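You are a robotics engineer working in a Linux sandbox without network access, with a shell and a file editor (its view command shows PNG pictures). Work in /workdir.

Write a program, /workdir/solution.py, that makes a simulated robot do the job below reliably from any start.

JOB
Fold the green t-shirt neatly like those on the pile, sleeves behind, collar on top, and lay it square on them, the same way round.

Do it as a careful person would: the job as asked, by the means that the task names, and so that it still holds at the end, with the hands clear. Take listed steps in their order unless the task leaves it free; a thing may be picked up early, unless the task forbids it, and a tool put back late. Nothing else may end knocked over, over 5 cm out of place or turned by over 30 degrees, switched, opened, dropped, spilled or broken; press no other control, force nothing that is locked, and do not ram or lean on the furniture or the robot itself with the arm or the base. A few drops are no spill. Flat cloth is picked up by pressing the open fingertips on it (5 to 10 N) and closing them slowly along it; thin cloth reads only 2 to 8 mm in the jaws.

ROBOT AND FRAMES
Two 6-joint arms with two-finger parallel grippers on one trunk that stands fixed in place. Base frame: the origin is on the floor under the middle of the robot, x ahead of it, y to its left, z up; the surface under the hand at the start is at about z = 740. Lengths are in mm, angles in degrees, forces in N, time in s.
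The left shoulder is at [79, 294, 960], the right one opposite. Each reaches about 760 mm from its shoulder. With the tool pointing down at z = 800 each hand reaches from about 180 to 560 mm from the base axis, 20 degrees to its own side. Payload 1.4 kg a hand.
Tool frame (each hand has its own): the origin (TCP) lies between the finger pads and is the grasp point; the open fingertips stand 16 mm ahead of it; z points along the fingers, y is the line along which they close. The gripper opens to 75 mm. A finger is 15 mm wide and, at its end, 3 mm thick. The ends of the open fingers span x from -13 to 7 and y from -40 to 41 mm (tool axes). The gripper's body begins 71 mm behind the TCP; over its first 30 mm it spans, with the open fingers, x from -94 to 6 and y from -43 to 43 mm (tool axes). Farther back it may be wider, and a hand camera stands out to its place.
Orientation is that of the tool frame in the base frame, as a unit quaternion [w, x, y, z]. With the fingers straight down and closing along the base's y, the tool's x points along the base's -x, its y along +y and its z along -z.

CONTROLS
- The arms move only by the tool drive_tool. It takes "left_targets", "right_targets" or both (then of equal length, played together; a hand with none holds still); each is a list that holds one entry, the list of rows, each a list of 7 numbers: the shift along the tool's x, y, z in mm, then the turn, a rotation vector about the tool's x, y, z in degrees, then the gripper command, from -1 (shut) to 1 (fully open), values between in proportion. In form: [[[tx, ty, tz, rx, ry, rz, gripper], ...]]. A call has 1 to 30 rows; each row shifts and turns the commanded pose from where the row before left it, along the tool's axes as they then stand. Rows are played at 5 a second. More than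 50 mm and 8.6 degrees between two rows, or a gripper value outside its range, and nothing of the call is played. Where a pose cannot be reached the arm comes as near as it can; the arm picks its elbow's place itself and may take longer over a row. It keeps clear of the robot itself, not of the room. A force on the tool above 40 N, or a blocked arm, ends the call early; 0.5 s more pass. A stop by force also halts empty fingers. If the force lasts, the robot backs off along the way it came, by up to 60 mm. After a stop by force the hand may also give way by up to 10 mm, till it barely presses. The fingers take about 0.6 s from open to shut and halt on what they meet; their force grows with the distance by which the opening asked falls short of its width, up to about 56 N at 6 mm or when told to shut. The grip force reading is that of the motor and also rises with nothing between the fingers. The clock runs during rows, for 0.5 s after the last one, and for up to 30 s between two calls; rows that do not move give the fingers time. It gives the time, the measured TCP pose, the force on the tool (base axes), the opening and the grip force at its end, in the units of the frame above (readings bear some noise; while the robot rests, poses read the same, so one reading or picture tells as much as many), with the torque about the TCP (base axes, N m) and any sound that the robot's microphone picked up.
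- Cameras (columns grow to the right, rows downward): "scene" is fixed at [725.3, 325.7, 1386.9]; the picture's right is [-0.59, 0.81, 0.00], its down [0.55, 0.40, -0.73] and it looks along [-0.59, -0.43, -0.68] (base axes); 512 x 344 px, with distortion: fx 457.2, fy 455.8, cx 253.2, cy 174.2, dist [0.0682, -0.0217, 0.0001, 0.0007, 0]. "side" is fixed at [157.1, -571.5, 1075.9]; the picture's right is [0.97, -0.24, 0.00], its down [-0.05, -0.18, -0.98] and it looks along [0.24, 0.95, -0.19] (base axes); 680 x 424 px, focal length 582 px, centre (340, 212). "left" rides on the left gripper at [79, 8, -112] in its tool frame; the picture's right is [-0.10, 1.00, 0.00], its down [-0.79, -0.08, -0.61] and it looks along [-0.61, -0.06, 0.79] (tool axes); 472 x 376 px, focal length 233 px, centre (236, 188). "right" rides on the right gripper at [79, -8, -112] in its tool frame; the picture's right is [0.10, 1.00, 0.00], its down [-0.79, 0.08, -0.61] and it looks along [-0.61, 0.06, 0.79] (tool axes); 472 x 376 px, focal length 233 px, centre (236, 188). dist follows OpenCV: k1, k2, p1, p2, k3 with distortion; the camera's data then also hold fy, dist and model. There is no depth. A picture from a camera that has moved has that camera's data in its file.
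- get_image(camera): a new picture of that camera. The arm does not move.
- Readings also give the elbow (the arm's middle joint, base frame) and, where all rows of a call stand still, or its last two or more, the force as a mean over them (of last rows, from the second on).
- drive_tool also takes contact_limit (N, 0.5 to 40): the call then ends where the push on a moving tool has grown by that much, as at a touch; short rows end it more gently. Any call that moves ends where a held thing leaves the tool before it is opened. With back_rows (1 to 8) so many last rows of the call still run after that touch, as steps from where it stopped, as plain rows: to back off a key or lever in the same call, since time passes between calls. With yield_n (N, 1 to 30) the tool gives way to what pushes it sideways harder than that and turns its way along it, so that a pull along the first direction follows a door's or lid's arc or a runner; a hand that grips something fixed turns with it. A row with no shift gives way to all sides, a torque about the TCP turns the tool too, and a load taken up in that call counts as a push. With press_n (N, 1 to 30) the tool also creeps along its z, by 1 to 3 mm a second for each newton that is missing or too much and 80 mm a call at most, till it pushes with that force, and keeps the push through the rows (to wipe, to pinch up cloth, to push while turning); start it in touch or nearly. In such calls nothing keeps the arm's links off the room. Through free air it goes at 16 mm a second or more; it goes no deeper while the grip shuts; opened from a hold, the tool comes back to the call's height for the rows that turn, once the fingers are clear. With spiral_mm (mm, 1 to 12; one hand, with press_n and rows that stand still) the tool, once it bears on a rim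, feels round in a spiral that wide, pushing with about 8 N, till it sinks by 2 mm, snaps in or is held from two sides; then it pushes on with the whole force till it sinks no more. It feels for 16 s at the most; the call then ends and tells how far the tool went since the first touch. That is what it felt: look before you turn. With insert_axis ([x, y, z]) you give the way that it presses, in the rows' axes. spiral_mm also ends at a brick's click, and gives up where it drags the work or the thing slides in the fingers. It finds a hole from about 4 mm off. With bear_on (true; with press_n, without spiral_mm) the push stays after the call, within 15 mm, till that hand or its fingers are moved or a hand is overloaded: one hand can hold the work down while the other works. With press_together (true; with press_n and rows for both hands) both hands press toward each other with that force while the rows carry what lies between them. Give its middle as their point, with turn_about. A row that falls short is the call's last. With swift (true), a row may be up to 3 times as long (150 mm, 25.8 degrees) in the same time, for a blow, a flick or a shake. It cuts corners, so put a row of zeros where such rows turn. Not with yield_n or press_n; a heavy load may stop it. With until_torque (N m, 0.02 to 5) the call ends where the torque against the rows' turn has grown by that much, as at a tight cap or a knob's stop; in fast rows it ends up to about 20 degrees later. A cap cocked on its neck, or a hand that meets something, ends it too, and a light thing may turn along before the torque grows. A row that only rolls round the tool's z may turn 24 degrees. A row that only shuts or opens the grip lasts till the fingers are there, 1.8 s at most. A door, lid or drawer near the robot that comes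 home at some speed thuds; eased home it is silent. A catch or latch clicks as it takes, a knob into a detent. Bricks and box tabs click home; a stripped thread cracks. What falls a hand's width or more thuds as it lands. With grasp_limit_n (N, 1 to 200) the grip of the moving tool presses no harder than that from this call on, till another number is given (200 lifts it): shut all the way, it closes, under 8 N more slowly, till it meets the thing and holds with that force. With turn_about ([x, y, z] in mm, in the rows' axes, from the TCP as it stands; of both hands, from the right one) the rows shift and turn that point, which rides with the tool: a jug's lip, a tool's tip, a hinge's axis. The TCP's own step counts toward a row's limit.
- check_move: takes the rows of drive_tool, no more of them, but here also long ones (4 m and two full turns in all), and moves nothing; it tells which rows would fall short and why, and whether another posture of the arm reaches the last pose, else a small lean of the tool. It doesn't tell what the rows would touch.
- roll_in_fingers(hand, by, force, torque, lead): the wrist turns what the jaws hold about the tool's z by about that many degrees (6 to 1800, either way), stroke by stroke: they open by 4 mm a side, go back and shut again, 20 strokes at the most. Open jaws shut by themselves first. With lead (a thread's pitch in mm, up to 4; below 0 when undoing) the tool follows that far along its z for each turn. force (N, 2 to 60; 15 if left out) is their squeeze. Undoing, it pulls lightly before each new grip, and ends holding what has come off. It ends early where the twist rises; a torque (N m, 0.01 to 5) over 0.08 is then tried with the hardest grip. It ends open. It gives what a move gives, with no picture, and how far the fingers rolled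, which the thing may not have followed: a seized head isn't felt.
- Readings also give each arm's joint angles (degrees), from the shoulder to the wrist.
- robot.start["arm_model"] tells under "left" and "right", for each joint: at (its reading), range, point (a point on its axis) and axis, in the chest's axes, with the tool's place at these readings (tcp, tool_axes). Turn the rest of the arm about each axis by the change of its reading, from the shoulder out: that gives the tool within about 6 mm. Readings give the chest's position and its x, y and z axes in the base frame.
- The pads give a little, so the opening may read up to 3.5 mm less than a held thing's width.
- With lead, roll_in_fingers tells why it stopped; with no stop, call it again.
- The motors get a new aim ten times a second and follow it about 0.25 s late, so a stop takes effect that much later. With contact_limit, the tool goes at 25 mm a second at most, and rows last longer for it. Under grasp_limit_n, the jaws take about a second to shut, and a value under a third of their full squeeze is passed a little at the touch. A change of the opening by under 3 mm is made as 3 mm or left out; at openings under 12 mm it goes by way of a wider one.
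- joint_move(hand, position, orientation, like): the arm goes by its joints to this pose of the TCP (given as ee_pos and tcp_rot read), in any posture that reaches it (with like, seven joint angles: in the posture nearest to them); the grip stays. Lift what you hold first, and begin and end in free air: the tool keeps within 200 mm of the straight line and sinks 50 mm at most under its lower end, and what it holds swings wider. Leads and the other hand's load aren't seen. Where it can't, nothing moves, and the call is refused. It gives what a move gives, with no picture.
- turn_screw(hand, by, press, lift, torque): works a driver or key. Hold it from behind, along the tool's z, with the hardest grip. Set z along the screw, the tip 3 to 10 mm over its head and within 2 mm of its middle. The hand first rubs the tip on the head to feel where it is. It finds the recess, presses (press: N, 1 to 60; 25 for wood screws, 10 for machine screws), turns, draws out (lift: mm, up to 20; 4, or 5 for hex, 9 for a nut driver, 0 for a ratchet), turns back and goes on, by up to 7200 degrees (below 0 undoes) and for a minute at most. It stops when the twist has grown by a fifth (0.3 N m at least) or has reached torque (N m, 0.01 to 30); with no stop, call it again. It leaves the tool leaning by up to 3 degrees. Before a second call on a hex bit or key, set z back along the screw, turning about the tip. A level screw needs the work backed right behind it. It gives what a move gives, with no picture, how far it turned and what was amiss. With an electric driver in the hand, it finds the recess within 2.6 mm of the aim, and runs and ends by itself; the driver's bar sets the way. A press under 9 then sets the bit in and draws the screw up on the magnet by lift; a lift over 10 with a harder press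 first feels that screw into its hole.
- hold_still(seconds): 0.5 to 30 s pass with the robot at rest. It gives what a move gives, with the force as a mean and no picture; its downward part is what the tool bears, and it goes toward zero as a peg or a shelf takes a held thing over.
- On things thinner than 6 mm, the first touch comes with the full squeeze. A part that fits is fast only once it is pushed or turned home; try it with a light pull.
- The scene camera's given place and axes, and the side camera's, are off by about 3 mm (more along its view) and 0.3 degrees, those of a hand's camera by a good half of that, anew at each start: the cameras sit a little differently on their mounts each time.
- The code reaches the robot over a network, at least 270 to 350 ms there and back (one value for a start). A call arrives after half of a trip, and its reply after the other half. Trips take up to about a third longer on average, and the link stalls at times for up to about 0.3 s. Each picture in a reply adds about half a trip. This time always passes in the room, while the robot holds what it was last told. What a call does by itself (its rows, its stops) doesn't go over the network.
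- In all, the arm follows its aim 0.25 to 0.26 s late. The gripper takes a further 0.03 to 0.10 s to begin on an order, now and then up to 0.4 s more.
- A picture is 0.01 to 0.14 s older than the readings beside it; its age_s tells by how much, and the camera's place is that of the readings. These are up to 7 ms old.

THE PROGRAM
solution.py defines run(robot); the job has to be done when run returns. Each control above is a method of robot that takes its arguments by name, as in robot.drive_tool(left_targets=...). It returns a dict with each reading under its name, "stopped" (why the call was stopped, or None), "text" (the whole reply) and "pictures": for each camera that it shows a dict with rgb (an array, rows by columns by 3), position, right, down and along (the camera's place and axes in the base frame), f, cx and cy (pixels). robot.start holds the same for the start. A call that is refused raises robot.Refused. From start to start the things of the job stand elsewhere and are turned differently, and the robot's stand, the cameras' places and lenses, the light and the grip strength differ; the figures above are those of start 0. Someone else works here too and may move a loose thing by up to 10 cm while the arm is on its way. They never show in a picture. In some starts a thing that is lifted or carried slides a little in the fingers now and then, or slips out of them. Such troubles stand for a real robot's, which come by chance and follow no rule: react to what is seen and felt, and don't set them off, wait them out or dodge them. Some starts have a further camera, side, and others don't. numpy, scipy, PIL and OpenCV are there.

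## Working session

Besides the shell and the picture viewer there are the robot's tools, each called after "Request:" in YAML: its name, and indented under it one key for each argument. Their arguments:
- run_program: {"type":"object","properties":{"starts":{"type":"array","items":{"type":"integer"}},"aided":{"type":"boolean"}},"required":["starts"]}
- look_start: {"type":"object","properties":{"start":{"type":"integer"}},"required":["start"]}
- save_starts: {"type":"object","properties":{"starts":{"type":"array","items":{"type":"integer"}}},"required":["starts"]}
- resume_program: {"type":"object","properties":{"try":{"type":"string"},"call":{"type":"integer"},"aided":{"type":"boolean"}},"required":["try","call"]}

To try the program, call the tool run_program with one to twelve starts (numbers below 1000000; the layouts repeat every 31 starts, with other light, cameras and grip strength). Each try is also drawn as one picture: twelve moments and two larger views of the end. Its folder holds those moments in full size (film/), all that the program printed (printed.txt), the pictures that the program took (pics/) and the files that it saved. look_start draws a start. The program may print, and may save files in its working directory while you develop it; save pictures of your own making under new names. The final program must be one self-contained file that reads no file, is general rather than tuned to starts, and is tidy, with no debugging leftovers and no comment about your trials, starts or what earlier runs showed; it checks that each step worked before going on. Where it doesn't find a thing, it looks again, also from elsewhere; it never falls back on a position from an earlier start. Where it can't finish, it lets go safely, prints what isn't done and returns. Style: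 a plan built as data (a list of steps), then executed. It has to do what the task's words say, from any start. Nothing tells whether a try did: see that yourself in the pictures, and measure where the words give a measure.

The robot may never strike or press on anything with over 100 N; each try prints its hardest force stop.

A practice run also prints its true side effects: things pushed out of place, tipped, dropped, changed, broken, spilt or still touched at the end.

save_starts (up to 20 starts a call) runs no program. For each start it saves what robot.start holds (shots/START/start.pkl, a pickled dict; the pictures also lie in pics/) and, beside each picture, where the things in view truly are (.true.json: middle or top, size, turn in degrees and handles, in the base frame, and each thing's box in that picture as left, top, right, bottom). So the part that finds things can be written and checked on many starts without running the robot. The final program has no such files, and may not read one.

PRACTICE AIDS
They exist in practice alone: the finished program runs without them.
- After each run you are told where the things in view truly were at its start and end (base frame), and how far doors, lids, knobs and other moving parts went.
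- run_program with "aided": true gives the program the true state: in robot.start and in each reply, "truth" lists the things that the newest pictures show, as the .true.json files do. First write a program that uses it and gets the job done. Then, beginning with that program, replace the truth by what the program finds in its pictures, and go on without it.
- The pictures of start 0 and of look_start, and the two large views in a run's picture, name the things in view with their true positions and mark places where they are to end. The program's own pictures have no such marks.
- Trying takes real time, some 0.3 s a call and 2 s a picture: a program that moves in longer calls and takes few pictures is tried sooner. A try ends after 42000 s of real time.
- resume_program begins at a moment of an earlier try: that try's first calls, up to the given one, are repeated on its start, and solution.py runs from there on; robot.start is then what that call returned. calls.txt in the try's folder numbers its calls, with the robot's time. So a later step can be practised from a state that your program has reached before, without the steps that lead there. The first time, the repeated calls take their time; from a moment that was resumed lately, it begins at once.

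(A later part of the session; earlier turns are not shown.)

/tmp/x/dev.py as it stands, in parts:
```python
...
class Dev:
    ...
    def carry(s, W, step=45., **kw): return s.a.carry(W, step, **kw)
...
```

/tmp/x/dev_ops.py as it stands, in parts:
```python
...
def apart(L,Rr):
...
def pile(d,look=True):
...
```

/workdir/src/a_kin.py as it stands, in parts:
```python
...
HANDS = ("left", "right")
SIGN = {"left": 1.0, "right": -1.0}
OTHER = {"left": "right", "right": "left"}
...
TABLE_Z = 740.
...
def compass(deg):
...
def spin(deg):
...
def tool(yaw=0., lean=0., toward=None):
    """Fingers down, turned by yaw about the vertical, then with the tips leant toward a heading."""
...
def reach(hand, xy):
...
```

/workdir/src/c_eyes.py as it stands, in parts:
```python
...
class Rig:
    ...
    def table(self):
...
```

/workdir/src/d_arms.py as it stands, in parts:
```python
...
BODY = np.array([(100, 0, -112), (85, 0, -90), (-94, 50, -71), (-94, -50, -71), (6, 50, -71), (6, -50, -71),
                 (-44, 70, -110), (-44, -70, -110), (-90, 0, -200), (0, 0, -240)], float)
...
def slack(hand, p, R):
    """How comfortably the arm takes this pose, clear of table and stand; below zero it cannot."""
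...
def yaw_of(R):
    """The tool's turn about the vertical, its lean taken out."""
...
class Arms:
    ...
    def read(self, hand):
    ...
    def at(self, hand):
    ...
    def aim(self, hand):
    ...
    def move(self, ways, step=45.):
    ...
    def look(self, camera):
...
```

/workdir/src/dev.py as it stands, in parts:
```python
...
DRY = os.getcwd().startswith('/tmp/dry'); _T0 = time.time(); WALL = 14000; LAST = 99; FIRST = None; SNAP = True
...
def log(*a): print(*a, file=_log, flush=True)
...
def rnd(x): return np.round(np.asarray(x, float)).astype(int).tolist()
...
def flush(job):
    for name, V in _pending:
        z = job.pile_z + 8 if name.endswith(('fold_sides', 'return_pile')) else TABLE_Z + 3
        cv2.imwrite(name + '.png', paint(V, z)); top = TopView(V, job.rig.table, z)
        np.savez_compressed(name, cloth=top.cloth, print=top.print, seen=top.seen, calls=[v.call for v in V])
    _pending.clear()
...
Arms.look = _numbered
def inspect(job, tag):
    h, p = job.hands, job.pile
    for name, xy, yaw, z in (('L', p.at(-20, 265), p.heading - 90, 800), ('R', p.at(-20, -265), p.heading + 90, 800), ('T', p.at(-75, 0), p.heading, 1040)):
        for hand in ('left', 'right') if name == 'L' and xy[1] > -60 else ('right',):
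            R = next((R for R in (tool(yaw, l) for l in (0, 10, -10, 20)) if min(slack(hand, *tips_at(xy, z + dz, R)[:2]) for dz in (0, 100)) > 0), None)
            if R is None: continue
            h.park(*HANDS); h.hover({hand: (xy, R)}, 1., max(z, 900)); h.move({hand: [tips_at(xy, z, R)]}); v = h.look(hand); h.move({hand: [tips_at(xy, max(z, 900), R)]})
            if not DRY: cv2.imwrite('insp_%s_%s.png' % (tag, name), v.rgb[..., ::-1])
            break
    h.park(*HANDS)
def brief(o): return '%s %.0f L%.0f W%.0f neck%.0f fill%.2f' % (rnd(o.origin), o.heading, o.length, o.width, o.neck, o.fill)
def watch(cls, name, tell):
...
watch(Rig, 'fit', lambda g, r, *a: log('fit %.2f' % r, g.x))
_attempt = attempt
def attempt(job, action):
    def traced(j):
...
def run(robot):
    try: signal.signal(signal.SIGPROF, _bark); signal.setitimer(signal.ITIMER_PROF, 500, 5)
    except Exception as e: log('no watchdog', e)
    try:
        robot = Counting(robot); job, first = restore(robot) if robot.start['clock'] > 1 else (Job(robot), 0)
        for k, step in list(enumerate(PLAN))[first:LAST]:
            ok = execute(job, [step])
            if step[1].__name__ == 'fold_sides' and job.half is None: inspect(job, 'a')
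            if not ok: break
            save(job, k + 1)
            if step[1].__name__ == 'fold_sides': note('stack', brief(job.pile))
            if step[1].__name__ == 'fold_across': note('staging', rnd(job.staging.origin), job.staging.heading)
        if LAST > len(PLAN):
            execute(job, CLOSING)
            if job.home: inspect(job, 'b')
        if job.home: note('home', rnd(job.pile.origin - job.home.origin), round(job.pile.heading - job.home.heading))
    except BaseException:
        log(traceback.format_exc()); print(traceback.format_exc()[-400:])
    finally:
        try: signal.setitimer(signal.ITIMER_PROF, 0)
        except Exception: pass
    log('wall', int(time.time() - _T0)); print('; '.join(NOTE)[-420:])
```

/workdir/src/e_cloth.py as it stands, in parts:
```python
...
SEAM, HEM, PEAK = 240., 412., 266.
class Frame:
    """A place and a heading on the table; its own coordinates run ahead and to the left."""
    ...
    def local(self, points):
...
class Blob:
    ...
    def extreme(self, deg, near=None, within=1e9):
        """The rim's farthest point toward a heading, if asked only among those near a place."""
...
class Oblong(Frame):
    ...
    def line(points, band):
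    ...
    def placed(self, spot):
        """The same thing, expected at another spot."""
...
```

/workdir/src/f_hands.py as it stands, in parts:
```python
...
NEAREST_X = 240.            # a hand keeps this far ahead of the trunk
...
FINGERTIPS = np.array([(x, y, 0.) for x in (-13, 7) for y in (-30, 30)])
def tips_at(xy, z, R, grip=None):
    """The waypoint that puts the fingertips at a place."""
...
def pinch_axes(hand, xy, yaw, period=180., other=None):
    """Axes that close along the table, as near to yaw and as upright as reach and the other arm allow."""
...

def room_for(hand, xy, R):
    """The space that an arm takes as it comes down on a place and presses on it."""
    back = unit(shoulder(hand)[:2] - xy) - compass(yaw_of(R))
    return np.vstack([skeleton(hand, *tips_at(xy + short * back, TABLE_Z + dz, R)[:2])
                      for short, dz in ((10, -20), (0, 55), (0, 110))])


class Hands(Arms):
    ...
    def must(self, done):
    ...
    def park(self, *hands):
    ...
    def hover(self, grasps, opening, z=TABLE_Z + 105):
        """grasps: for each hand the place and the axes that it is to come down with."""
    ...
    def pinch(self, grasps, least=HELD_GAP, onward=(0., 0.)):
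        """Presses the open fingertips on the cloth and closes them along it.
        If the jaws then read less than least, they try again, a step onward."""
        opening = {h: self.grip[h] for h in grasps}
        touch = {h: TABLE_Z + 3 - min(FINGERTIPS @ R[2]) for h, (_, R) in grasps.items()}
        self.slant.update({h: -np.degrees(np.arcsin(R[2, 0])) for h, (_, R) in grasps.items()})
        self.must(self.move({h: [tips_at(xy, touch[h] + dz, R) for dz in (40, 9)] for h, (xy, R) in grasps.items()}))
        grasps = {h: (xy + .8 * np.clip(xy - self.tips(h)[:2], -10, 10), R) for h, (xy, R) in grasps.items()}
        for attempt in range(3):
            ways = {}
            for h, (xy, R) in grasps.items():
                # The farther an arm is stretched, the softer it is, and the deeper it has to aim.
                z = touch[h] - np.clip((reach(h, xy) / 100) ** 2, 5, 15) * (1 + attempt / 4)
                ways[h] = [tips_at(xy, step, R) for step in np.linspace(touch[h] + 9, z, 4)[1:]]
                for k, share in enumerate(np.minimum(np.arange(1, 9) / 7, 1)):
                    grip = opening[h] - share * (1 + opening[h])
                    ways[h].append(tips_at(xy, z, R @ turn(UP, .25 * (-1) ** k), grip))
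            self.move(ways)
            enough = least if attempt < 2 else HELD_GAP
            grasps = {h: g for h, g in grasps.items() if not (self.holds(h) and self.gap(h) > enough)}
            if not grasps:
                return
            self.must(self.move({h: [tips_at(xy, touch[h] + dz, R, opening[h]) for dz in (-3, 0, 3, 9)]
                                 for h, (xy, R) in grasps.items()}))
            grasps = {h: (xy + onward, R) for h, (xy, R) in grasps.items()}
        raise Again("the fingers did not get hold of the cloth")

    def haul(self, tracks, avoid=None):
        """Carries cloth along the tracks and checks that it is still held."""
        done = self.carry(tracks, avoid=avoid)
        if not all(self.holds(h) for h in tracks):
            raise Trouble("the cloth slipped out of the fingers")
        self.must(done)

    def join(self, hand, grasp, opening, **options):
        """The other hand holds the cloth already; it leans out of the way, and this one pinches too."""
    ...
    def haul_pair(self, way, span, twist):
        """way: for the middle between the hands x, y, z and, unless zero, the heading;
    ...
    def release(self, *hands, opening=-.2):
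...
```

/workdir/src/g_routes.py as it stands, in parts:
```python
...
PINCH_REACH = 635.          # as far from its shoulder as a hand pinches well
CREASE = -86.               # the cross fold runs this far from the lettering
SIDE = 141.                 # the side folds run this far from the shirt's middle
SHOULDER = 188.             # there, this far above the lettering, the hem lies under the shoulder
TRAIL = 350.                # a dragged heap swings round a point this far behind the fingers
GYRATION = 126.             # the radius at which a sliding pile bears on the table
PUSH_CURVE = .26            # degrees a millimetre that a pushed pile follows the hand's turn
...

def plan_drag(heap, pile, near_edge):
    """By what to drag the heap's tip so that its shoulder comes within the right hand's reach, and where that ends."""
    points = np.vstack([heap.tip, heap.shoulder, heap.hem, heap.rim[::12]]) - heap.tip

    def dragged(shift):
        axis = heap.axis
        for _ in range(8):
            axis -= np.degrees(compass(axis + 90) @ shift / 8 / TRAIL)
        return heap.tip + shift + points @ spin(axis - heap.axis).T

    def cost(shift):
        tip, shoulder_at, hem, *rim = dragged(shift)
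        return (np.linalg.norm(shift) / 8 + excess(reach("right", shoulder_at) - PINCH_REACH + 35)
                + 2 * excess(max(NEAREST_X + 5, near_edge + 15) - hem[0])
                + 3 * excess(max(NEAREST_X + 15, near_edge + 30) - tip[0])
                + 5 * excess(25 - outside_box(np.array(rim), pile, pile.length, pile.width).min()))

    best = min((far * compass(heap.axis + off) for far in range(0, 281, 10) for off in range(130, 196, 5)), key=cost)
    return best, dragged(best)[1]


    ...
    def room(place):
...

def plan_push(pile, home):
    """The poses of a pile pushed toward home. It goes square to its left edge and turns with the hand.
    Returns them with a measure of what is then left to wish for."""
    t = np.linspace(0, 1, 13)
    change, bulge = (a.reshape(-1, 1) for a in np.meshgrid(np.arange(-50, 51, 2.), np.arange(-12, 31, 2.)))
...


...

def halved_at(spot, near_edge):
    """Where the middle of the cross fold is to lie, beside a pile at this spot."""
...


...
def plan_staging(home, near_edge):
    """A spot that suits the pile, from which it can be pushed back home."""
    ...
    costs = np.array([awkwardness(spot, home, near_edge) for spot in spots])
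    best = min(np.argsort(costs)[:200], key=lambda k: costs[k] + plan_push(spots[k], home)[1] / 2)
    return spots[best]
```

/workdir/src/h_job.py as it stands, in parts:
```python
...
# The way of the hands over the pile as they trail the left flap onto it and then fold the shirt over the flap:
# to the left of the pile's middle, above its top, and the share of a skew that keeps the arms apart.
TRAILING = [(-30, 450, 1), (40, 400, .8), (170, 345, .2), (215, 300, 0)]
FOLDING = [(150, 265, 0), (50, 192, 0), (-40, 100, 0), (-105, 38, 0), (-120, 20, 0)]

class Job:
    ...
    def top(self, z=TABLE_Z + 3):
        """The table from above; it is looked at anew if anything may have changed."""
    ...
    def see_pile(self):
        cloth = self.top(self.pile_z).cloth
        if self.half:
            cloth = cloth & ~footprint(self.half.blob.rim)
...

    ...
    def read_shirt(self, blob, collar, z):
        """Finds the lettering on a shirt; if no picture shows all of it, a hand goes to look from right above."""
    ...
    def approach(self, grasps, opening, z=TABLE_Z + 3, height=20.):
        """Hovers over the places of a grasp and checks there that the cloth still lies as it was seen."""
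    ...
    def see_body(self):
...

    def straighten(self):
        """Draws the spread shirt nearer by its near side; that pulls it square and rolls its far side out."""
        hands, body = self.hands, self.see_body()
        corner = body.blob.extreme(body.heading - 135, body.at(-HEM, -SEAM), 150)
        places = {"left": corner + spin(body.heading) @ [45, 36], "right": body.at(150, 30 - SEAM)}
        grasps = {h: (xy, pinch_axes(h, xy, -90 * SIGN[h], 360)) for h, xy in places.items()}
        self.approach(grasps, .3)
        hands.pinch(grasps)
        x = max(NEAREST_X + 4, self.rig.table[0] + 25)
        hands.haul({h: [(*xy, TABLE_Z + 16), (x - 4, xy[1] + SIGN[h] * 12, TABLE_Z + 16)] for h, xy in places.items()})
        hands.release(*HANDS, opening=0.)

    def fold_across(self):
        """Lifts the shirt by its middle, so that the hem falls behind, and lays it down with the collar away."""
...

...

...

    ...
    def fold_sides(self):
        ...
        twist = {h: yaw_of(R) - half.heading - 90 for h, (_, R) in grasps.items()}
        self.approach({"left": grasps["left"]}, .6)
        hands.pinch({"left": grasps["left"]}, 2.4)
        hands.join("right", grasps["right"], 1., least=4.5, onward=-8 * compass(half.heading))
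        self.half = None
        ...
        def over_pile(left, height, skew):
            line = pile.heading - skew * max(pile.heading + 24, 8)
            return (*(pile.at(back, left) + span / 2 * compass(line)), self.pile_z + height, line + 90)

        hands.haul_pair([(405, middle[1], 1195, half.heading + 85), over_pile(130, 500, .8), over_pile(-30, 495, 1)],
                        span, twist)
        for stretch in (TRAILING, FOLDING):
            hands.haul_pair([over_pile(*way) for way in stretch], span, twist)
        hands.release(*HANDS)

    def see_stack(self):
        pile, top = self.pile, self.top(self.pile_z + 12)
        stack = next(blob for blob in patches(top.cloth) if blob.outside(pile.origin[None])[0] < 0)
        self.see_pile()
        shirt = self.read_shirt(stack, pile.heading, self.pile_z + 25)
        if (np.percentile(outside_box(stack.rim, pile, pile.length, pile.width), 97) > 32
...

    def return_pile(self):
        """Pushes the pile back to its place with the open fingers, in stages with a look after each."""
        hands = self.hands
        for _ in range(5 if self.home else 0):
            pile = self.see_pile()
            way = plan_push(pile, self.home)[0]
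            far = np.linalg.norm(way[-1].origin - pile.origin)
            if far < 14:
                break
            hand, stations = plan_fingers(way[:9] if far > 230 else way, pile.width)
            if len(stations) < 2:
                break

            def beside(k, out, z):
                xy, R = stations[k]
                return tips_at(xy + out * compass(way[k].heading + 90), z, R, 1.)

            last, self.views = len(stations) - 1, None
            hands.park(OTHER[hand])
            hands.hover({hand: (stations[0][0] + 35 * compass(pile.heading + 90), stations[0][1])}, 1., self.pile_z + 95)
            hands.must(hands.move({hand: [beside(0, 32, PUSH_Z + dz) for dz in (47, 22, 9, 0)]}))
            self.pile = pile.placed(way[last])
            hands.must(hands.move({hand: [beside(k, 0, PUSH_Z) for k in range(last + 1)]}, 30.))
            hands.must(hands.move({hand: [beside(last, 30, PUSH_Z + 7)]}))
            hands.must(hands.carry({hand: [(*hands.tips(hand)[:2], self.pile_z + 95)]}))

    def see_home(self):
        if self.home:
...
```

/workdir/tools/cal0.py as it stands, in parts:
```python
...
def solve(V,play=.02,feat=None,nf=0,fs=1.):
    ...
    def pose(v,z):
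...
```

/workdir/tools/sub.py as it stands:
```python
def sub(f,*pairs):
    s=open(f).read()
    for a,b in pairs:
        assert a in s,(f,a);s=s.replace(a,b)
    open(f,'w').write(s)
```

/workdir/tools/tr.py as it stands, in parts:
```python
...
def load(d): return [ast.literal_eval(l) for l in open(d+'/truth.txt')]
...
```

```bash
cd /workdir/tools; cat > /tmp/p2.py <<'E'
import sys; sys.path.insert(0,'/workdir/tools')
from lib import *
def axes(deg,tilt,lean=22): return tool(deg+90,np.hypot(lean,tilt),deg-np.degrees(np.arctan2(lean,tilt)))
for deg in (-20,0,25):
    print('heading',deg); print('      '+' '.join('%4d'%x for x in range(260,681,30)))
    for y in range(20,-521,-60):
        row=[]
        for x in range(260,681,30):
            t=next((t for t in (0,5,10,15,20,25,30,35,40,45,50) if min(slack('right',*tips_at(np.array([x,y])+o*compass(deg+90),z,axes(deg,t))[:2]) for o,z in ((0,748),(50,748),(50,800)))>2),None)
            row.append('%4s'%('-' if t is None else t))
        print('%5d '%y+' '.join(row))
for t in (0,15,30,40):
    R=axes(0,t); p=tips_at((0,0),748,R)[0]; print(t,np.round(p+BODY[:6]@R.T).astype(int).tolist())
E
python3 /tmp/p2.py
```

```text
heading -20
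       260  290  320  350  380  410  440  470  500  530  560  590  620  650  680
   20    -    -    -    -    -    -    -    -    -    -    -    -    -    -    -
  -40    5   20   30    -    -    -    -    -    -    -    -    -    -    -    -
 -100    0    0    0    5   15   20   30    -    -    -    -    -    -    -    -
 -160    0    0    0    0    0    5   10   20   30    -    -    -    -    -    -
 -220    0    0    0    0    0    0    0   10   15   25    -    -    -    -    -
 -280    0    0    0    0    0    0    0    0    5   15   25   30    -    -    -
 -340    0    0    0    0    0    0    0    0    0   10   15   25    -    -    -
 -400    0    0    0    0    0    0    0    0    0    5   15   20   30    -    -
 -460    0    0    0    0    0    0    0    0    0    5   10   20   25    -    -
 -520    0    0    0    0    0    0    0    0    0    5   10   20   25    -    -
heading 0
       260  290  320  350  380  410  440  470  500  530  560  590  620  650  680
   20    -    -   30    -    -    -    -    -    -    -    -    -    -    -    -
  -40    0    0    5   10   15   20   25   30    -    -    -    -    -    -    -
 -100    0    0    0    0    0    5   10   15   20   25    -    -    -    -    -
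 -160    0    0    0    0    0    0    0    5   10   15   20   30    -    -    -
 -220    0    0    0    0    0    0    0    0    0    5   15   20   25    -    -
 -280    0    0    0    0    0    0    0    0    0    0    5   15   20   25    -
 -340    0    0    0    0    0    0    0    0    0    0    0   10   15   20   30
 -400    0    0    0    0    0    0    0    0    0    0    0    5   10   20   25
 -460    0    0    0    0    0    0    0    0    0    0    0    5   10   15   25
 -520    -    -    0    0    0    0    0    0    0    0    0    5   10   20   25
heading 25
       260  290  320  350  380  410  440  470  500  530  560  590  620  650  680
   20    -    -    5    5   10   10   15   20   25   30   30    -    -    -    -
  -40    -    -    0    0    0    0    0    5   10   15   20   25   30    -    -
 -100    -    -    0    0    0    0    0    0    0    5   10   15   20   25    -
 -160    -    -    0    0    0    0    0    0    0    0    0    5   15   20   25
 -220    -    -    0    0    0    0    0    0    0    0    0    0    5   10   20
 -280    -    -    0    0    0    0    0    0    0    0    0    0    0    5   15
 -340    -    -    0    0    0    0    0    0    0    0    0    0    0    5   10
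 -400    -    -    -    -    -    -    -    -    -    -    -    -    -    -    -
 -460    -    -    -    -    -    -    -    -    -    -    -    -    -    -    -
 -520    -    -    -    -    -    -    -    -    -    -    -    -    -    -    -
0 [[0, -45, 904], [0, -39, 878], [-50, 120, 793], [50, 120, 793], [-50, 27, 831], [50, 27, 831]]
15 [[-37, -45, 899], [-31, -40, 874], [-66, 117, 778], [31, 122, 804], [-71, 24, 815], [26, 29, 841]]
30 [[-72, -47, 886], [-60, -41, 863], [-77, 114, 759], [10, 123, 808], [-86, 21, 795], [0, 30, 844]]
40 [[-93, -49, 872], [-77, -43, 851], [-81, 111, 745], [-4, 124, 808], [-94, 18, 780], [-17, 31, 842]]
```

```bash
cd /workdir; mkdir -p old/v036; cp src/*.py old/v036/; cat > /tmp/ed.py <<'E'
import sys,re; sys.path.insert(0,'/workdir/tools')
from sub import sub
s=open('/workdir/src/g_routes.py').read()
a=s.index('def plan_push'); b=s.index('def halved_at')
s=s[:a]+'''def pushed(pose, ahead, length):
    """Where a pile (x, y, heading) gets to if it is pushed square to its left edge, so far ahead of its middle."""
    bend = -np.degrees(ahead * length / GYRATION ** 2)
    way = length * np.sinc(bend / 360) * compass(pose[2] + bend / 2 - 90)
    return pose[0] + way[0], pose[1] + way[1], pose[2] + bend


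def astray(pose, home):
    return np.hypot(np.hypot(pose[0] - home.origin[0], pose[1] - home.origin[1]), 1.2 * (pose[2] - home.heading))


def rate_pushes(pile, home):
    """For each place on the pile's left edge: what is left to wish for after a push there and, if need be, a second one
    elsewhere; the place; and the first push's length. The best come first."""
    first, second, length = np.meshgrid(*2 * [np.arange(-120, 121, 10.)], np.arange(4, 250, 4.), indexing="ij")
    cost = astray(pushed(pushed((*pile.origin, pile.heading), first, length), second, length), home)
    cost += 5 * (first != second) + (first ** 2 + second ** 2) * length / 3e5
    best = [(i, *np.unravel_index(c.argmin(), c.shape)) for i, c in enumerate(cost)]
    return sorted((cost[k], first[k], length[k] * (1 + (first[k] == second[k]))) for k in best)


def plan_push(pile, home):
    """The next push that brings the pile nearer home, if there is one: the hand, its opening,
    and along the way the pile's poses with the place and axes of the fingertips."""
    start = (*pile.origin, pile.heading)
    for cost, ahead, length in rate_pushes(pile, home):
        if cost > astray(start, home) - 8:
            break
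        poses = [pushed(start, ahead, far) for far in np.linspace(0, min(length, 240), 13)]
        options = []
        for hand, yaw, lean, toward, opening in PUSHERS:
            way = []
            for far, (x, y, deg) in zip(np.linspace(0, min(length, 240), 13), poses):
                spot, R = Frame((x, y), deg), tool(deg + yaw, lean, deg + toward)
                z = PUSH_Z[hand] - min(FINGERTIPS * [1, opening > 0, 0] @ R[2])
                ease = min(slack(hand, *tips_at(spot.at(ahead, home.width / 2 + out), z + up, R)[:2])
                           for out, up in ((0, 0), (50, 0), (50, 50))[:1 if way else 3])
                if ease < 2 or far > 130 and opening < 0:
                    break
                way.append((spot, np.r_[spot.at(ahead, home.width / 2), z], R))
            options.append((max(len(way) - 1, 0) * (1 if opening > 0 else .55), hand, opening, way))
        _, hand, opening, way = max(options, key=lambda option: option[0])
        if way and np.linalg.norm(way[-1][0].origin - pile.origin) > min(35, .8 * length):
            return hand, opening, way
    return None


'''+s[b:]
a=s.index('GYRATION ='); b=s.index('def plan_drag')
s=s[:a]+'''GYRATION = 120.             # the radius at which a sliding pile bears on the table
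PUSH_Z = {"left": TABLE_Z - 4, "right": TABLE_Z + 3}        # aimed this low, the fingertips push the pile's lowest shirt
# Ways to set the fingers against the pile's left edge, clear of the shirt on top: the hand; its yaw, lean and
# the lean's direction against the pile's heading; its opening. Shut fingers may lean sideways and so reach farther.
PUSHERS = [("right", 90, 22, -90, 1.), ("left", -90, 46, -90, 1.), ("right", 90, 27, -56, -.8), ("right", 90, 35, -40, -.8),
           ("left", -66, 47, -68, -.8)]


'''+s[b:]
s=s.replace("SIDE = 141.                 # the side folds run","SIDE = 148.                 # the side folds run").replace("CREASE = -86. ","CREASE = -89. ")
s=s.replace("np.argsort(costs)[:200], key=lambda k: costs[k] + plan_push(spots[k], home)[1] / 2)","np.argsort(costs)[:200], key=lambda k: costs[k] + rate_pushes(spots[k], home)[0][0])")
open('/workdir/src/g_routes.py','w').write(s)

s=open('/workdir/src/h_job.py').read()
a=s.index('    def return_pile'); b=s.index('    def see_home')
s=s[:a]+'''    def return_pile(self):
        """Pushes the pile back to its place by its left edge, in stages with a look after each."""
        hands = self.hands
        for _ in range(10 if self.home else 0):
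            push = plan_push(self.see_pile(), self.home)
            if not push:
                break
            hand, opening, way = push

            def beside(k, out, up):
                spot, tips, R = way[k]
                return tips_at(tips[:2] + out * compass(spot.heading + 90), tips[2] + up, R, opening)

            self.views = None
            hands.park(OTHER[hand])
            hands.hover({hand: (way[0][1][:2] + 50 * compass(self.pile.heading + 90), way[0][2])}, opening, self.pile_z + 90)
            hands.must(hands.move({hand: [beside(0, 50, up) for up in (50, 22, 9, 0)]}))
            self.pile = self.pile.placed(way[len(way) // 2][0])
            hands.move({hand: [beside(k, 0, 0) for k in [*range(0, len(way) - 1, 2), -1]]}, 30.)
            away = hands.tips(hand) + np.r_[40 * compass(way[-1][0].heading + 90), 8]
            hands.must(hands.move({hand: [tips_at(away[:2], away[2], hands.aim(hand)[1])]}))
            hands.must(hands.carry({hand: [(*away[:2], self.pile_z + 90)]}))

'''+s[b:]
a=s.index('    def straighten'); b=s.index('    def fold_across')
s=s[:a]+'''    def straighten(self):
        """Slides the spread shirt nearer by its near side; that pulls it square and rolls its far side out."""
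        hands, body = self.hands, self.see_body()
        corner = body.blob.extreme(body.heading - 135, body.at(-HEM, -SEAM), 150)
        places = {"left": corner + spin(body.heading) @ [45, 26],
                  "right": body.at(min(150, body.room(0, 25 - SEAM, 0) - 45), 20 - SEAM)}
        grasps = {h: (xy, pinch_axes(h, xy, 0, 360)) for h, xy in places.items()}
        self.approach(grasps, .3)
        x = max(NEAREST_X, self.rig.table[0] + 18)
        hands.wipe(grasps, {h: (x, xy[1] + SIGN[h] * 10) for h, xy in places.items()})

'''+s[b:]
open('/workdir/src/h_job.py','w').write(s)
sub('/workdir/src/h_job.py',
('''# to the left of the pile's middle, above its top, and the share of a skew that keeps the arms apart.
TRAILING = [(-30, 450, 1), (40, 400, .8), (170, 345, .2), (215, 300, 0)]
FOLDING = [(150, 265, 0), (50, 192, 0), (-40, 100, 0), (-105, 38, 0), (-120, 20, 0)]''',
'''# the rear hand's place to the left of the pile's middle, its height over the top, and the skew of the hands' line.
TRAILING = [(-30, 450, 14), (40, 400, 12), (173, 345, 7), (220, 300, 6.3)]
FOLDING = [(152, 265, 5), (48, 192, 2), (-45, 100, 0), (-116, 38, -1.5), (-132, 20, -2)]'''),
('''            line = pile.heading - skew * max(pile.heading + 24, 8)
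''','''            line = min(pile.heading - skew, -10 - skew if skew > 10 else 90)        # high up, the arms need more room
'''),
("over_pile(130, 500, .8), over_pile(-30, 495, 1)]","over_pile(130, 500, 11), over_pile(-30, 495, 14)]"),
('''        self.approach({"left": grasps["left"]}, .6)
        hands.pinch({"left": grasps["left"]}, 2.4)
''','''        self.approach({"left": grasps["left"]}, 1.)
        hands.pinch({"left": grasps["left"]}, 4.5)
'''),
('''            hands.haul_pair([over_pile(*way) for way in stretch], span, twist)
        hands.release(*HANDS)
''','''            hands.haul_pair([over_pile(*way) for way in stretch], span, twist)
        self.pile_z += 14
        hands.release(*HANDS)
'''),
("self.top(self.pile_z + 12)\n","self.top(self.pile_z)\n"),
("self.read_shirt(stack, pile.heading, self.pile_z + 25)","self.read_shirt(stack, pile.heading, self.pile_z + 11)"))
sub('/workdir/src/f_hands.py',
('''def room_for(''','''def touching(R):
    """The height of the fingertips as they meet cloth on the table."""
    return TABLE_Z + 3 - min(FINGERTIPS @ R[2])


def pressing(hand, xy):
    """How much deeper a hand aims to press on it; the farther an arm is stretched, the softer it is."""
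    return np.clip((reach(hand, xy) / 100) ** 2, 8, 15)


def room_for('''),
('''        touch = {h: TABLE_Z + 3 - min(FINGERTIPS @ R[2]) for h, (_, R) in grasps.items()}
''','''        touch = {h: touching(R) for h, (_, R) in grasps.items()}
'''),
('''                # The farther an arm is stretched, the softer it is, and the deeper it has to aim.
                z = touch[h] - np.clip((reach(h, xy) / 100) ** 2, 5, 15) * (1 + attempt / 4)
''','''                z = touch[h] - pressing(h, xy) * (1 + attempt / 4)
'''),
('''    def haul(self, tracks''','''    def wipe(self, grasps, goals):
        """Presses the open fingertips on the cloth and slides it along the table."""
        down, along, up = {}, {}, {}
        for h, (xy, R) in grasps.items():
            last = pinch_axes(h, np.array(goals[h]), yaw_of(R), 360)
            down[h] = [tips_at(xy, touching(R) + dz, R) for dz in (40, 9, 3, -3, -pressing(h, xy))]
            along[h] = [tips_at(goals[h], touching(last) - pressing(h, goals[h]), last)]
            up[h] = [tips_at(goals[h], touching(last) + dz, last) for dz in (10, 70)]
        self.must(self.move(down) and self.move(along, 22.) and self.move(up))

    def haul(self, tracks'''))
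s=open('/workdir/src/dev.py').read()
a=s.index('def inspect'); b=s.index('def brief')
s=s[:a]+'''def inspect(job, tag):
    h, p = job.hands, job.pile
    for name, hand, azs in (('L', 'left', (-75, -60, -45)), ('R', 'right', (75, 60, 45, 30))):
        C = [(p.origin - d * compass(az), z, tool(az + flip, lean, az)) for az in azs for d, z in ((300, 880), (260, 900)) for flip, lean in ((180, 75), (0, 48))]
        c = next((c for c in C if c[0][0] > 245 and min(slack(hand, *tips_at(c[0], c[1] + dz, c[2])[:2]) for dz in (0, 70)) > 3), None)
        if c is None: continue
        h.park(*HANDS); h.hover({hand: (c[0], c[2])}, 1., c[1] + 70); h.move({hand: [tips_at(*c)]}); v = h.look(hand); h.move({hand: [tips_at(c[0], c[1] + 70, c[2])]})
        if not DRY: cv2.imwrite('insp_%s_%s.png' % (tag, name), v.rgb[..., ::-1])
    h.park(*HANDS)
'''+s[b:]
s=s.replace("            if job.home: inspect(job, 'b')\n","")
s=s.replace("z = job.pile_z + 8 if name","z = job.pile_z if name")
s=s.replace("_attempt = attempt\n","""_plan_push = plan_push
def plan_push(pile, home):
    r = _plan_push(pile, home)
    if r: log('push', r[0], r[1], 'e', round(r[2][0][0].local(r[2][0][1][:2])[0]), 'to', rnd(r[2][-1][0].origin), round(r[2][-1][0].heading), 'home', rnd(home.origin), round(home.heading))
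    return r
_attempt = attempt
""")
open('/workdir/src/dev.py','w').write(s)
E
python3 /tmp/ed.py; cat > tools/pushsim.py <<'E'
import sys; sys.path.insert(0,'/workdir/tools')
from lib import *
LAY=pickle.load(open('/workdir/layouts.pkl','rb'));LAY[19]['pile'][:]=[373,-344,1]; rng=np.random.default_rng(0)
def contact(P,t,dt,c,mu):
    r=P.local(t); pen=150-r[1]
    if pen<=0: return P
    r[1]=150; M=np.eye(2)+np.outer([-r[1],r[0]],[-r[1],r[0]])/c**2; want=np.array([(dt@spin(P.heading))[0],-min(pen,3)])
    f=np.linalg.solve(M,want)
    if f[1]>=0 or abs(f[0])>-mu*f[1]:
        f=np.array([mu*np.sign(f[0]),-1.]); f*=want[1]/min((M@f)[1],-.3)
    return Frame(P.at(*f),P.heading+np.degrees((r[0]*f[1]-r[1]*f[0])/c**2))
for n in map(int,sys.argv[1:]) if sys.argv[1:] else sorted(LAY):
    L=LAY[n]; home=Frame(L['pile'][:2],L['pile'][2]); home.width,home.length=276,347; t0=time.time(); st=plan_staging(home,L['table'][0]); t1=time.time()-t0; out=[]
    for rep in range(5):
        c=rng.uniform(100,160); mu=rng.uniform(.15,.6); P=Frame(st.origin+rng.normal([3,-8],[14,6]),st.heading+rng.normal(-1,3.5)); used=''
        for k in range(10):
            pu=plan_push(Frame(P.origin+rng.normal(0,4,2),P.heading+rng.normal(0,1.3)),home)
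            if not pu: break
            hand,op,way=pu; used+=hand[0].upper() if op>0 else hand[0]; bias=rng.normal([0,12],[8,4])
            T=np.array([w[1][:2] for w in way])+bias; Y=np.array([w[2][:2,1] for w in way]); T=np.vstack([T[0]+[0,50],T]); Y=np.vstack([Y[0],Y])
            for i in range(len(T)-1):
                m=int(np.linalg.norm(T[i+1]-T[i]))+1
                for u in np.arange(1,m+1)/m:
                    for sgn in ((1,-1) if op>0 else (0,)): P=contact(P,T[i]+u*(T[i+1]-T[i])+sgn*37*(Y[i]+u*(Y[i+1]-Y[i])),(T[i+1]-T[i])/m,c,mu)
        d=P.origin-home.origin; out.append('%s%s %+.0f%s'%(used,np.round(d).astype(int).tolist(),P.heading-home.heading,' <<<' if np.linalg.norm(d)>30 or abs(P.heading-home.heading)>18 else ''))
    print(n,L['pile'].round().astype(int).tolist(),st.origin.astype(int).tolist(),int(st.heading),'%.1fs'%t1,' | '.join(out),flush=True)
E
cd tools; time python3 pushsim.py
```

```text
0 [493, -439, 6] [510, -200] -14 1.1s [29, 231] -23 <<< | [11, 231] -29 <<< | [26, 237] -21 <<< | [10, 225] -22 <<< | [23, 233] -23 <<<
1 [410, -487, 2] [450, -170] -10 1.2s [62, 313] -12 <<< | rrrR[12, 1] -3 | [43, 321] -12 <<< | [51, 316] -16 <<< | [46, 315] -12 <<<
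2 [441, -371, -8] [470, -200] -10 1.1s rrr[18, 2] -6 | rrr[10, 3] +1 | rr[27, -12] +4 | rrR[1, 2] -1 | [25, 151] -8 <<<
3 [420, -440, 13] [440, -170] -10 1.1s rrrR[6, 5] -7 | [42, 268] -25 <<< | [46, 254] -28 <<< | [18, 267] -26 <<< | rRR[0, -10] -10
4 [433, -474, 9] [450, -210] -14 1.1s [9, 248] -28 <<< | rrR[20, -1] -8 | rRR[-16, -10] +10 | [26, 253] -24 <<< | [25, 254] -23 <<<
5 [467, -442, -11] [510, -180] -10 1.1s [66, 256] -1 <<< | [24, 266] -2 <<< | [57, 260] -5 <<< | [47, 250] -3 <<< | rrrr[49, -9] -12 <<<
6 [438, -549, -8] [500, -180] -10 1.1s [45, 374] -7 <<< | [66, 367] -4 <<< | [79, 360] -8 <<< | [49, 360] +1 <<< | [63, 367] -8 <<<
7 [470, -484, 7] [470, -180] -6 1.1s rrrR[25, -4] -12 | rRR[16, 4] -1 | [-7, 303] -21 <<< | rrr[56, 0] -29 <<< | rrR[-15, -2] -1
8 [457, -507, 15] [440, -190] -10 1.1s rrR[-18, -11] -1 | rRR[-18, -4] -5 | rRRR[-9, -8] +0 | rRRR[-2, 0] -2 | rrrR[-28, -8] +1
9 [465, -433, 14] [460, -160] -10 1.1s rrR[-24, -4] -0 | [15, 268] -33 <<< | [-4, 266] -26 <<< | [5, 270] -23 <<< | [14, 263] -30 <<<
10 [484, -494, -8] [490, -190] -10 1.1s [4, 296] -8 <<< | rrrr[5, 0] -2 | rrr[10, -1] -0 | [24, 290] -2 <<< | rrrr[50, -17] -11 <<<
11 [461, -612, 1] [500, -200] -14 1.1s [42, 404] -18 <<< | [49, 404] -16 <<< | rrrrrR[-2, -8] -4 | [50, 403] -15 <<< | [44, 401] -17 <<<
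12 [485, -416, -18] [520, -180] -10 1.1s [30, 233] +7 <<< | [23, 227] +10 <<< | [42, 225] +6 <<< | [21, 221] +8 <<< | [25, 227] +2 <<<
13 [485, -453, 14] [480, -170] -10 1.1s rrR[25, -2] -8 | rR[1, -9] +1 | [11, 289] -22 <<< | [2, 271] -23 <<< | [-22, 287] -26 <<<
14 [396, -424, -18] [450, -210] -10 1.1s rrr[45, -17] -3 <<< | rrr[45, -37] -10 <<< | rrr[87, 2] -3 <<< | rrr[25, -13] -9 | [97, 219] +5 <<<
15 [454, -407, 11] [450, -160] -10 1.1s [13, 241] -21 <<< | [17, 242] -22 <<< | [-2, 242] -24 <<< | rrR[15, 3] -6 | rrrR[21, -7] -9
16 [439, -606, 19] [480, -200] -14 1.2s [60, 406] -32 <<< | [56, 398] -33 <<< | rrrR[-2, 9] -12 | [33, 400] -38 <<< | rrrrrR[20, -17] -25 <<<
17 [532, -421, 9] [490, -180] -10 1.1s [-30, 235] -23 <<< | [-31, 238] -21 <<< | [-64, 234] -23 <<< | [-23, 229] -23 <<< | [-40, 234] -26 <<<
18 [512, -459, 4] [490, -190] -10 1.1s [11, 264] -13 <<< | rrRR[11, 11] +3 | [-1, 267] -13 <<< | [-5, 271] -9 <<< | rrr[37, -15] -11 <<<
19 [373, -344, 1] [440, -150] -10 1.1s [71, 195] -13 <<< | rrr[80, -14] -15 <<< | rrr[59, -21] -29 <<< | [83, 187] -11 <<< | [69, 188] -10 <<<
20 [446, -497, -4] [460, -200] -10 1.1s rrr[67, -20] -12 <<< | rrr[16, -1] -0 | rR[9, -3] +3 | rrrr[25, -6] -26 <<< | [28, 294] -11 <<<
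21 [461, -454, -5] [510, -180] -10 1.0s [65, 261] -10 <<< | [66, 256] -6 <<< | [28, 272] -4 <<< | [34, 267] -6 <<< | [85, 258] -8 <<<
22 [427, -459, -11] [470, -200] -10 1.1s [58, 253] -6 <<< | [60, 250] -6 <<< | rrrr[19, -8] -1 | rrrr[54, -40] -12 <<< | rR[0, -3] +3
23 [547, -419, 10] [520, -180] -10 1.0s [-22, 226] -17 <<< | [-29, 219] -23 <<< | [-42, 227] -23 <<< | [-1, 238] -32 <<< | [-30, 239] -27 <<<
24 [425, -394, -17] [480, -180] -10 1.1s [69, 208] +8 <<< | rr[11, -3] -7 | rrr[87, 9] +6 <<< | [54, 202] +6 <<< | [44, 207] +5 <<<
25 [447, -454, 6] [450, -210] -10 1.0s rrrR[-6, -13] -5 | rRR[-8, -10] +4 | [25, 234] -22 <<< | rR[-8, 3] +1 | rrR[-5, -7] -0
26 [447, -633, 0] [470, -170] -10 1.0s rrrrrR[21, -19] -12 | [18, 458] -11 <<< | [25, 467] -10 <<< | [31, 448] -15 <<< | rRrrrR[-5, 0] -4
27 [508, -446, -12] [470, -190] -10 1.0s [-28, 259] -2 <<< | [-24, 244] -6 <<< | rRRr[3, -3] +0 | [-29, 259] -6 <<< | rrr[29, 17] -1 <<<
28 [416, -592, -2] [470, -190] -10 1.0s [56, 395] -13 <<< | rRRR[-14, -2] -2 | rRR[-7, -1] +1 | [55, 401] -17 <<< | [40, 400] -11 <<<
29 [426, -433, -12] [470, -180] -10 1.0s [56, 258] +1 <<< | [68, 246] -2 <<< | rrrr[31, -4] -7 <<< | rrr[4, -3] +3 | [30, 245] +3 <<<
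30 [461, -547, -3] [490, -180] -10 1.1s [35, 371] -5 <<< | rrrRR[-11, -1] +0 | [37, 371] -14 <<< | rrrrr[42, -14] -21 <<< | rrrrr[10, 2] -1
real	0m42.385s
user	0m35.692s
sys	0m6.397s
```

```bash
cd /workdir/tools; python3 - <<'E'
from sub import sub
sub('/workdir/src/g_routes.py',("""                ease = min(slack(hand, *tips_at(spot.at(ahead, home.width / 2 + out), z + up, R)[:2])
""","""                ease = min(slack(hand, *tips_at(spot.at(ahead, home.width / 2 + out), TABLE_Z + up, R)[:2])
"""),("((0, 0), (50, 0), (50, 50))[:1 if way else 3]","((0, 8), (50, 8), (50, 58))[:1 if way else 3]"))
E
python3 pushsim.py
```

```text
0 [493, -439, 6] [510, -200] -14 1.1s lr[3, -3] +2 | lr[6, -2] -1 | lr[-10, 8] -8 | lr[-8, 2] -3 | llrR[-5, -1] -2
1 [410, -487, 2] [450, -170] -10 1.1s LrR[14, 7] -0 | LR[-13, -1] +4 | LR[-27, -9] +1 | LLRR[-15, -3] +5 | LRR[12, 5] +6
2 [441, -371, -8] [470, -200] -10 1.1s LR[-21, 0] +3 | LRr[2, 3] +4 | L[-3, -1] +5 | Lr[6, -6] +2 | LRR[-13, -7] +14
3 [420, -440, 13] [440, -170] -10 1.1s LR[-32, -3] -1 <<< | LR[-8, -8] +0 | LR[-43, -6] -4 <<< | lrR[-2, 0] +3 | LLRR[3, -10] +2
4 [433, -474, 9] [450, -210] -14 1.1s LR[-9, 6] +5 | lrR[-2, 2] -2 | LR[-23, -7] +9 | LRR[11, 8] -0 | lRR[8, 0] -2
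5 [467, -442, -11] [510, -180] -10 1.1s lllrr[16, -5] -7 | llrr[2, 3] -3 | lrR[7, 1] -1 | lLR[-18, 5] +5 | LrR[-13, 7] +3
6 [438, -549, -8] [500, -180] -10 1.1s LrrrR[-12, -7] -3 | LrRR[4, -9] -1 | LrRRR[22, -10] +5 | lrr[-12, 7] -8 | llrrrR[12, -11] -3
7 [470, -484, 7] [470, -180] -6 1.1s LR[-18, 2] +5 | LR[-31, -12] +2 <<< | LLR[-3, 4] +7 | LRR[-4, 2] +9 | LLRR[20, 3] -0
8 [457, -507, 15] [440, -190] -10 1.1s LLR[-32, 7] +13 <<< | LRR[2, -8] +7 | LRR[-19, -9] +11 | LLRR[-24, -10] +6 | LRR[24, -2] -1
9 [465, -433, 14] [460, -160] -10 1.1s LR[-50, -23] +7 <<< | LR[-39, -15] +4 <<< | LR[-31, -8] +6 <<< | LLR[-4, -3] +2 | LrR[-4, 0] +1
10 [484, -494, -8] [490, -190] -10 1.0s LRR[-3, 0] +9 | lRRR[-7, -2] +4 | lrR[19, -7] -2 | LRR[-28, -13] +15 <<< | lrr[-2, 1] -1
11 [461, -612, 1] [500, -200] -14 1.0s llrrR[7, -6] -2 | LRRR[17, -3] +7 | lrRRR[-18, 8] +7 | lrR[-20, 8] -4 | lrRRR[1, -3] +0
12 [485, -416, -18] [520, -180] -10 1.1s Lr[3, -13] +2 | lr[-14, 5] +2 | lllr[7, -3] -5 | lrr[3, -4] +0 | LRr[-5, -17] +6
13 [485, -453, 14] [480, -170] -10 1.1s LRR[-6, 1] +4 | LR[-32, -14] +11 <<< | LRR[3, -13] -1 | LRR[-8, -1] +2 | LRR[16, 1] -3
14 [396, -424, -18] [450, -210] -10 1.1s lrr[33, -13] -6 <<< | LR[26, -2] +4 | LR[21, -13] +1 | lrR[0, -1] +2 | lrr[1, -5] -4
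15 [454, -407, 11] [450, -160] -10 1.1s LLR[-7, -2] +5 | L[-24, -10] -2 | L[-49, 7] -7 <<< | L[-33, -11] -1 <<< | L[-35, -7] -0 <<<
16 [439, -606, 19] [480, -200] -14 1.1s lrRR[-29, -5] -8 | lrRRR[10, 9] -5 | lrR[-26, 2] -6 | lRRRR[0, 15] -4 | lRRR[-39, -13] -8 <<<
17 [532, -421, 9] [490, -180] -10 1.1s LrR[0, 7] +2 | LR[1, 2] +2 | LR[-8, -4] -0 | LLR[-7, -17] +14 | LrR[6, 5] +0
18 [512, -459, 4] [490, -190] -10 1.1s LRR[10, -8] +5 | LRR[9, 12] +8 | LRR[5, -5] +7 | LLR[-11, -4] +16 | LRR[1, -2] +7
19 [373, -344, 1] [440, -150] -10 1.1s lL[-50, -4] +2 <<< | lll[24, -7] -16 | lllR[2, -6] -10 | lllL[12, -13] -11 | lll[18, -10] -21 <<<
20 [446, -497, -4] [460, -200] -10 1.1s LLR[17, 7] +3 | LRR[2, 1] +3 | LLR[-3, -2] +11 | LRR[28, 3] -2 | LRR[5, 0] +3
21 [461, -454, -5] [510, -180] -10 1.1s lrR[-1, 0] -0 | llrr[-1, -9] -6 | LrR[0, -7] +2 | Lr[-4, 23] +2 | lrR[4, -6] +0
22 [427, -459, -11] [470, -200] -10 1.1s LRR[6, -6] +5 | lrr[7, -4] -4 | lllrr[0, 1] +2 | LLRR[14, -2] +3 | lr[2, 1] +1
23 [547, -419, 10] [520, -180] -10 1.1s LRRr[-6, -3] +4 | lRR[-6, 2] +2 | lr[0, 0] -6 | LR[27, 3] -2 | LRr[18, -11] +1
24 [425, -394, -17] [480, -180] -10 1.1s llr[10, -2] -6 | lr[-3, 1] +2 | lr[-8, -1] +1 | llr[12, 0] -3 | Lr[8, -8] +7
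25 [447, -454, 6] [450, -210] -10 1.1s LLR[4, -4] +3 | LLLR[-8, -7] +7 | LLR[-12, 1] +7 | LLR[-7, 4] +6 | LR[-28, 0] +5
26 [447, -633, 0] [470, -170] -10 1.1s LRR[-7, 2] +1 | lrR[0, -2] +0 | LrR[1, 10] -5 | LR[12, -3] +4 | LrR[1, -5] -4
27 [508, -446, -12] [470, -190] -10 1.1s Lr[10, -9] +10 | LRRr[-8, -21] +11 | Lr[4, -8] +6 | LRr[-15, -15] +9 | LRr[18, -3] +3
28 [416, -592, -2] [470, -190] -10 1.1s LrR[-19, 1] +5 | rrR[-14, 4] -3 | lrR[-18, 2] -1 | LRR[6, -2] +5 | LR[-5, -1] +0
29 [426, -433, -12] [470, -180] -10 1.0s LRR[-17, 6] +6 | LlrR[4, 3] -0 | Lr[12, 4] +6 | LrR[12, -9] -0 | llrr[3, -6] -6
30 [461, -547, -3] [490, -180] -10 1.1s LRR[0, -1] +13 | lrRR[-6, 5] +2 | LRRR[3, -6] +2 | LRRR[7, 6] +0 | lrRR[8, -4] +4
```

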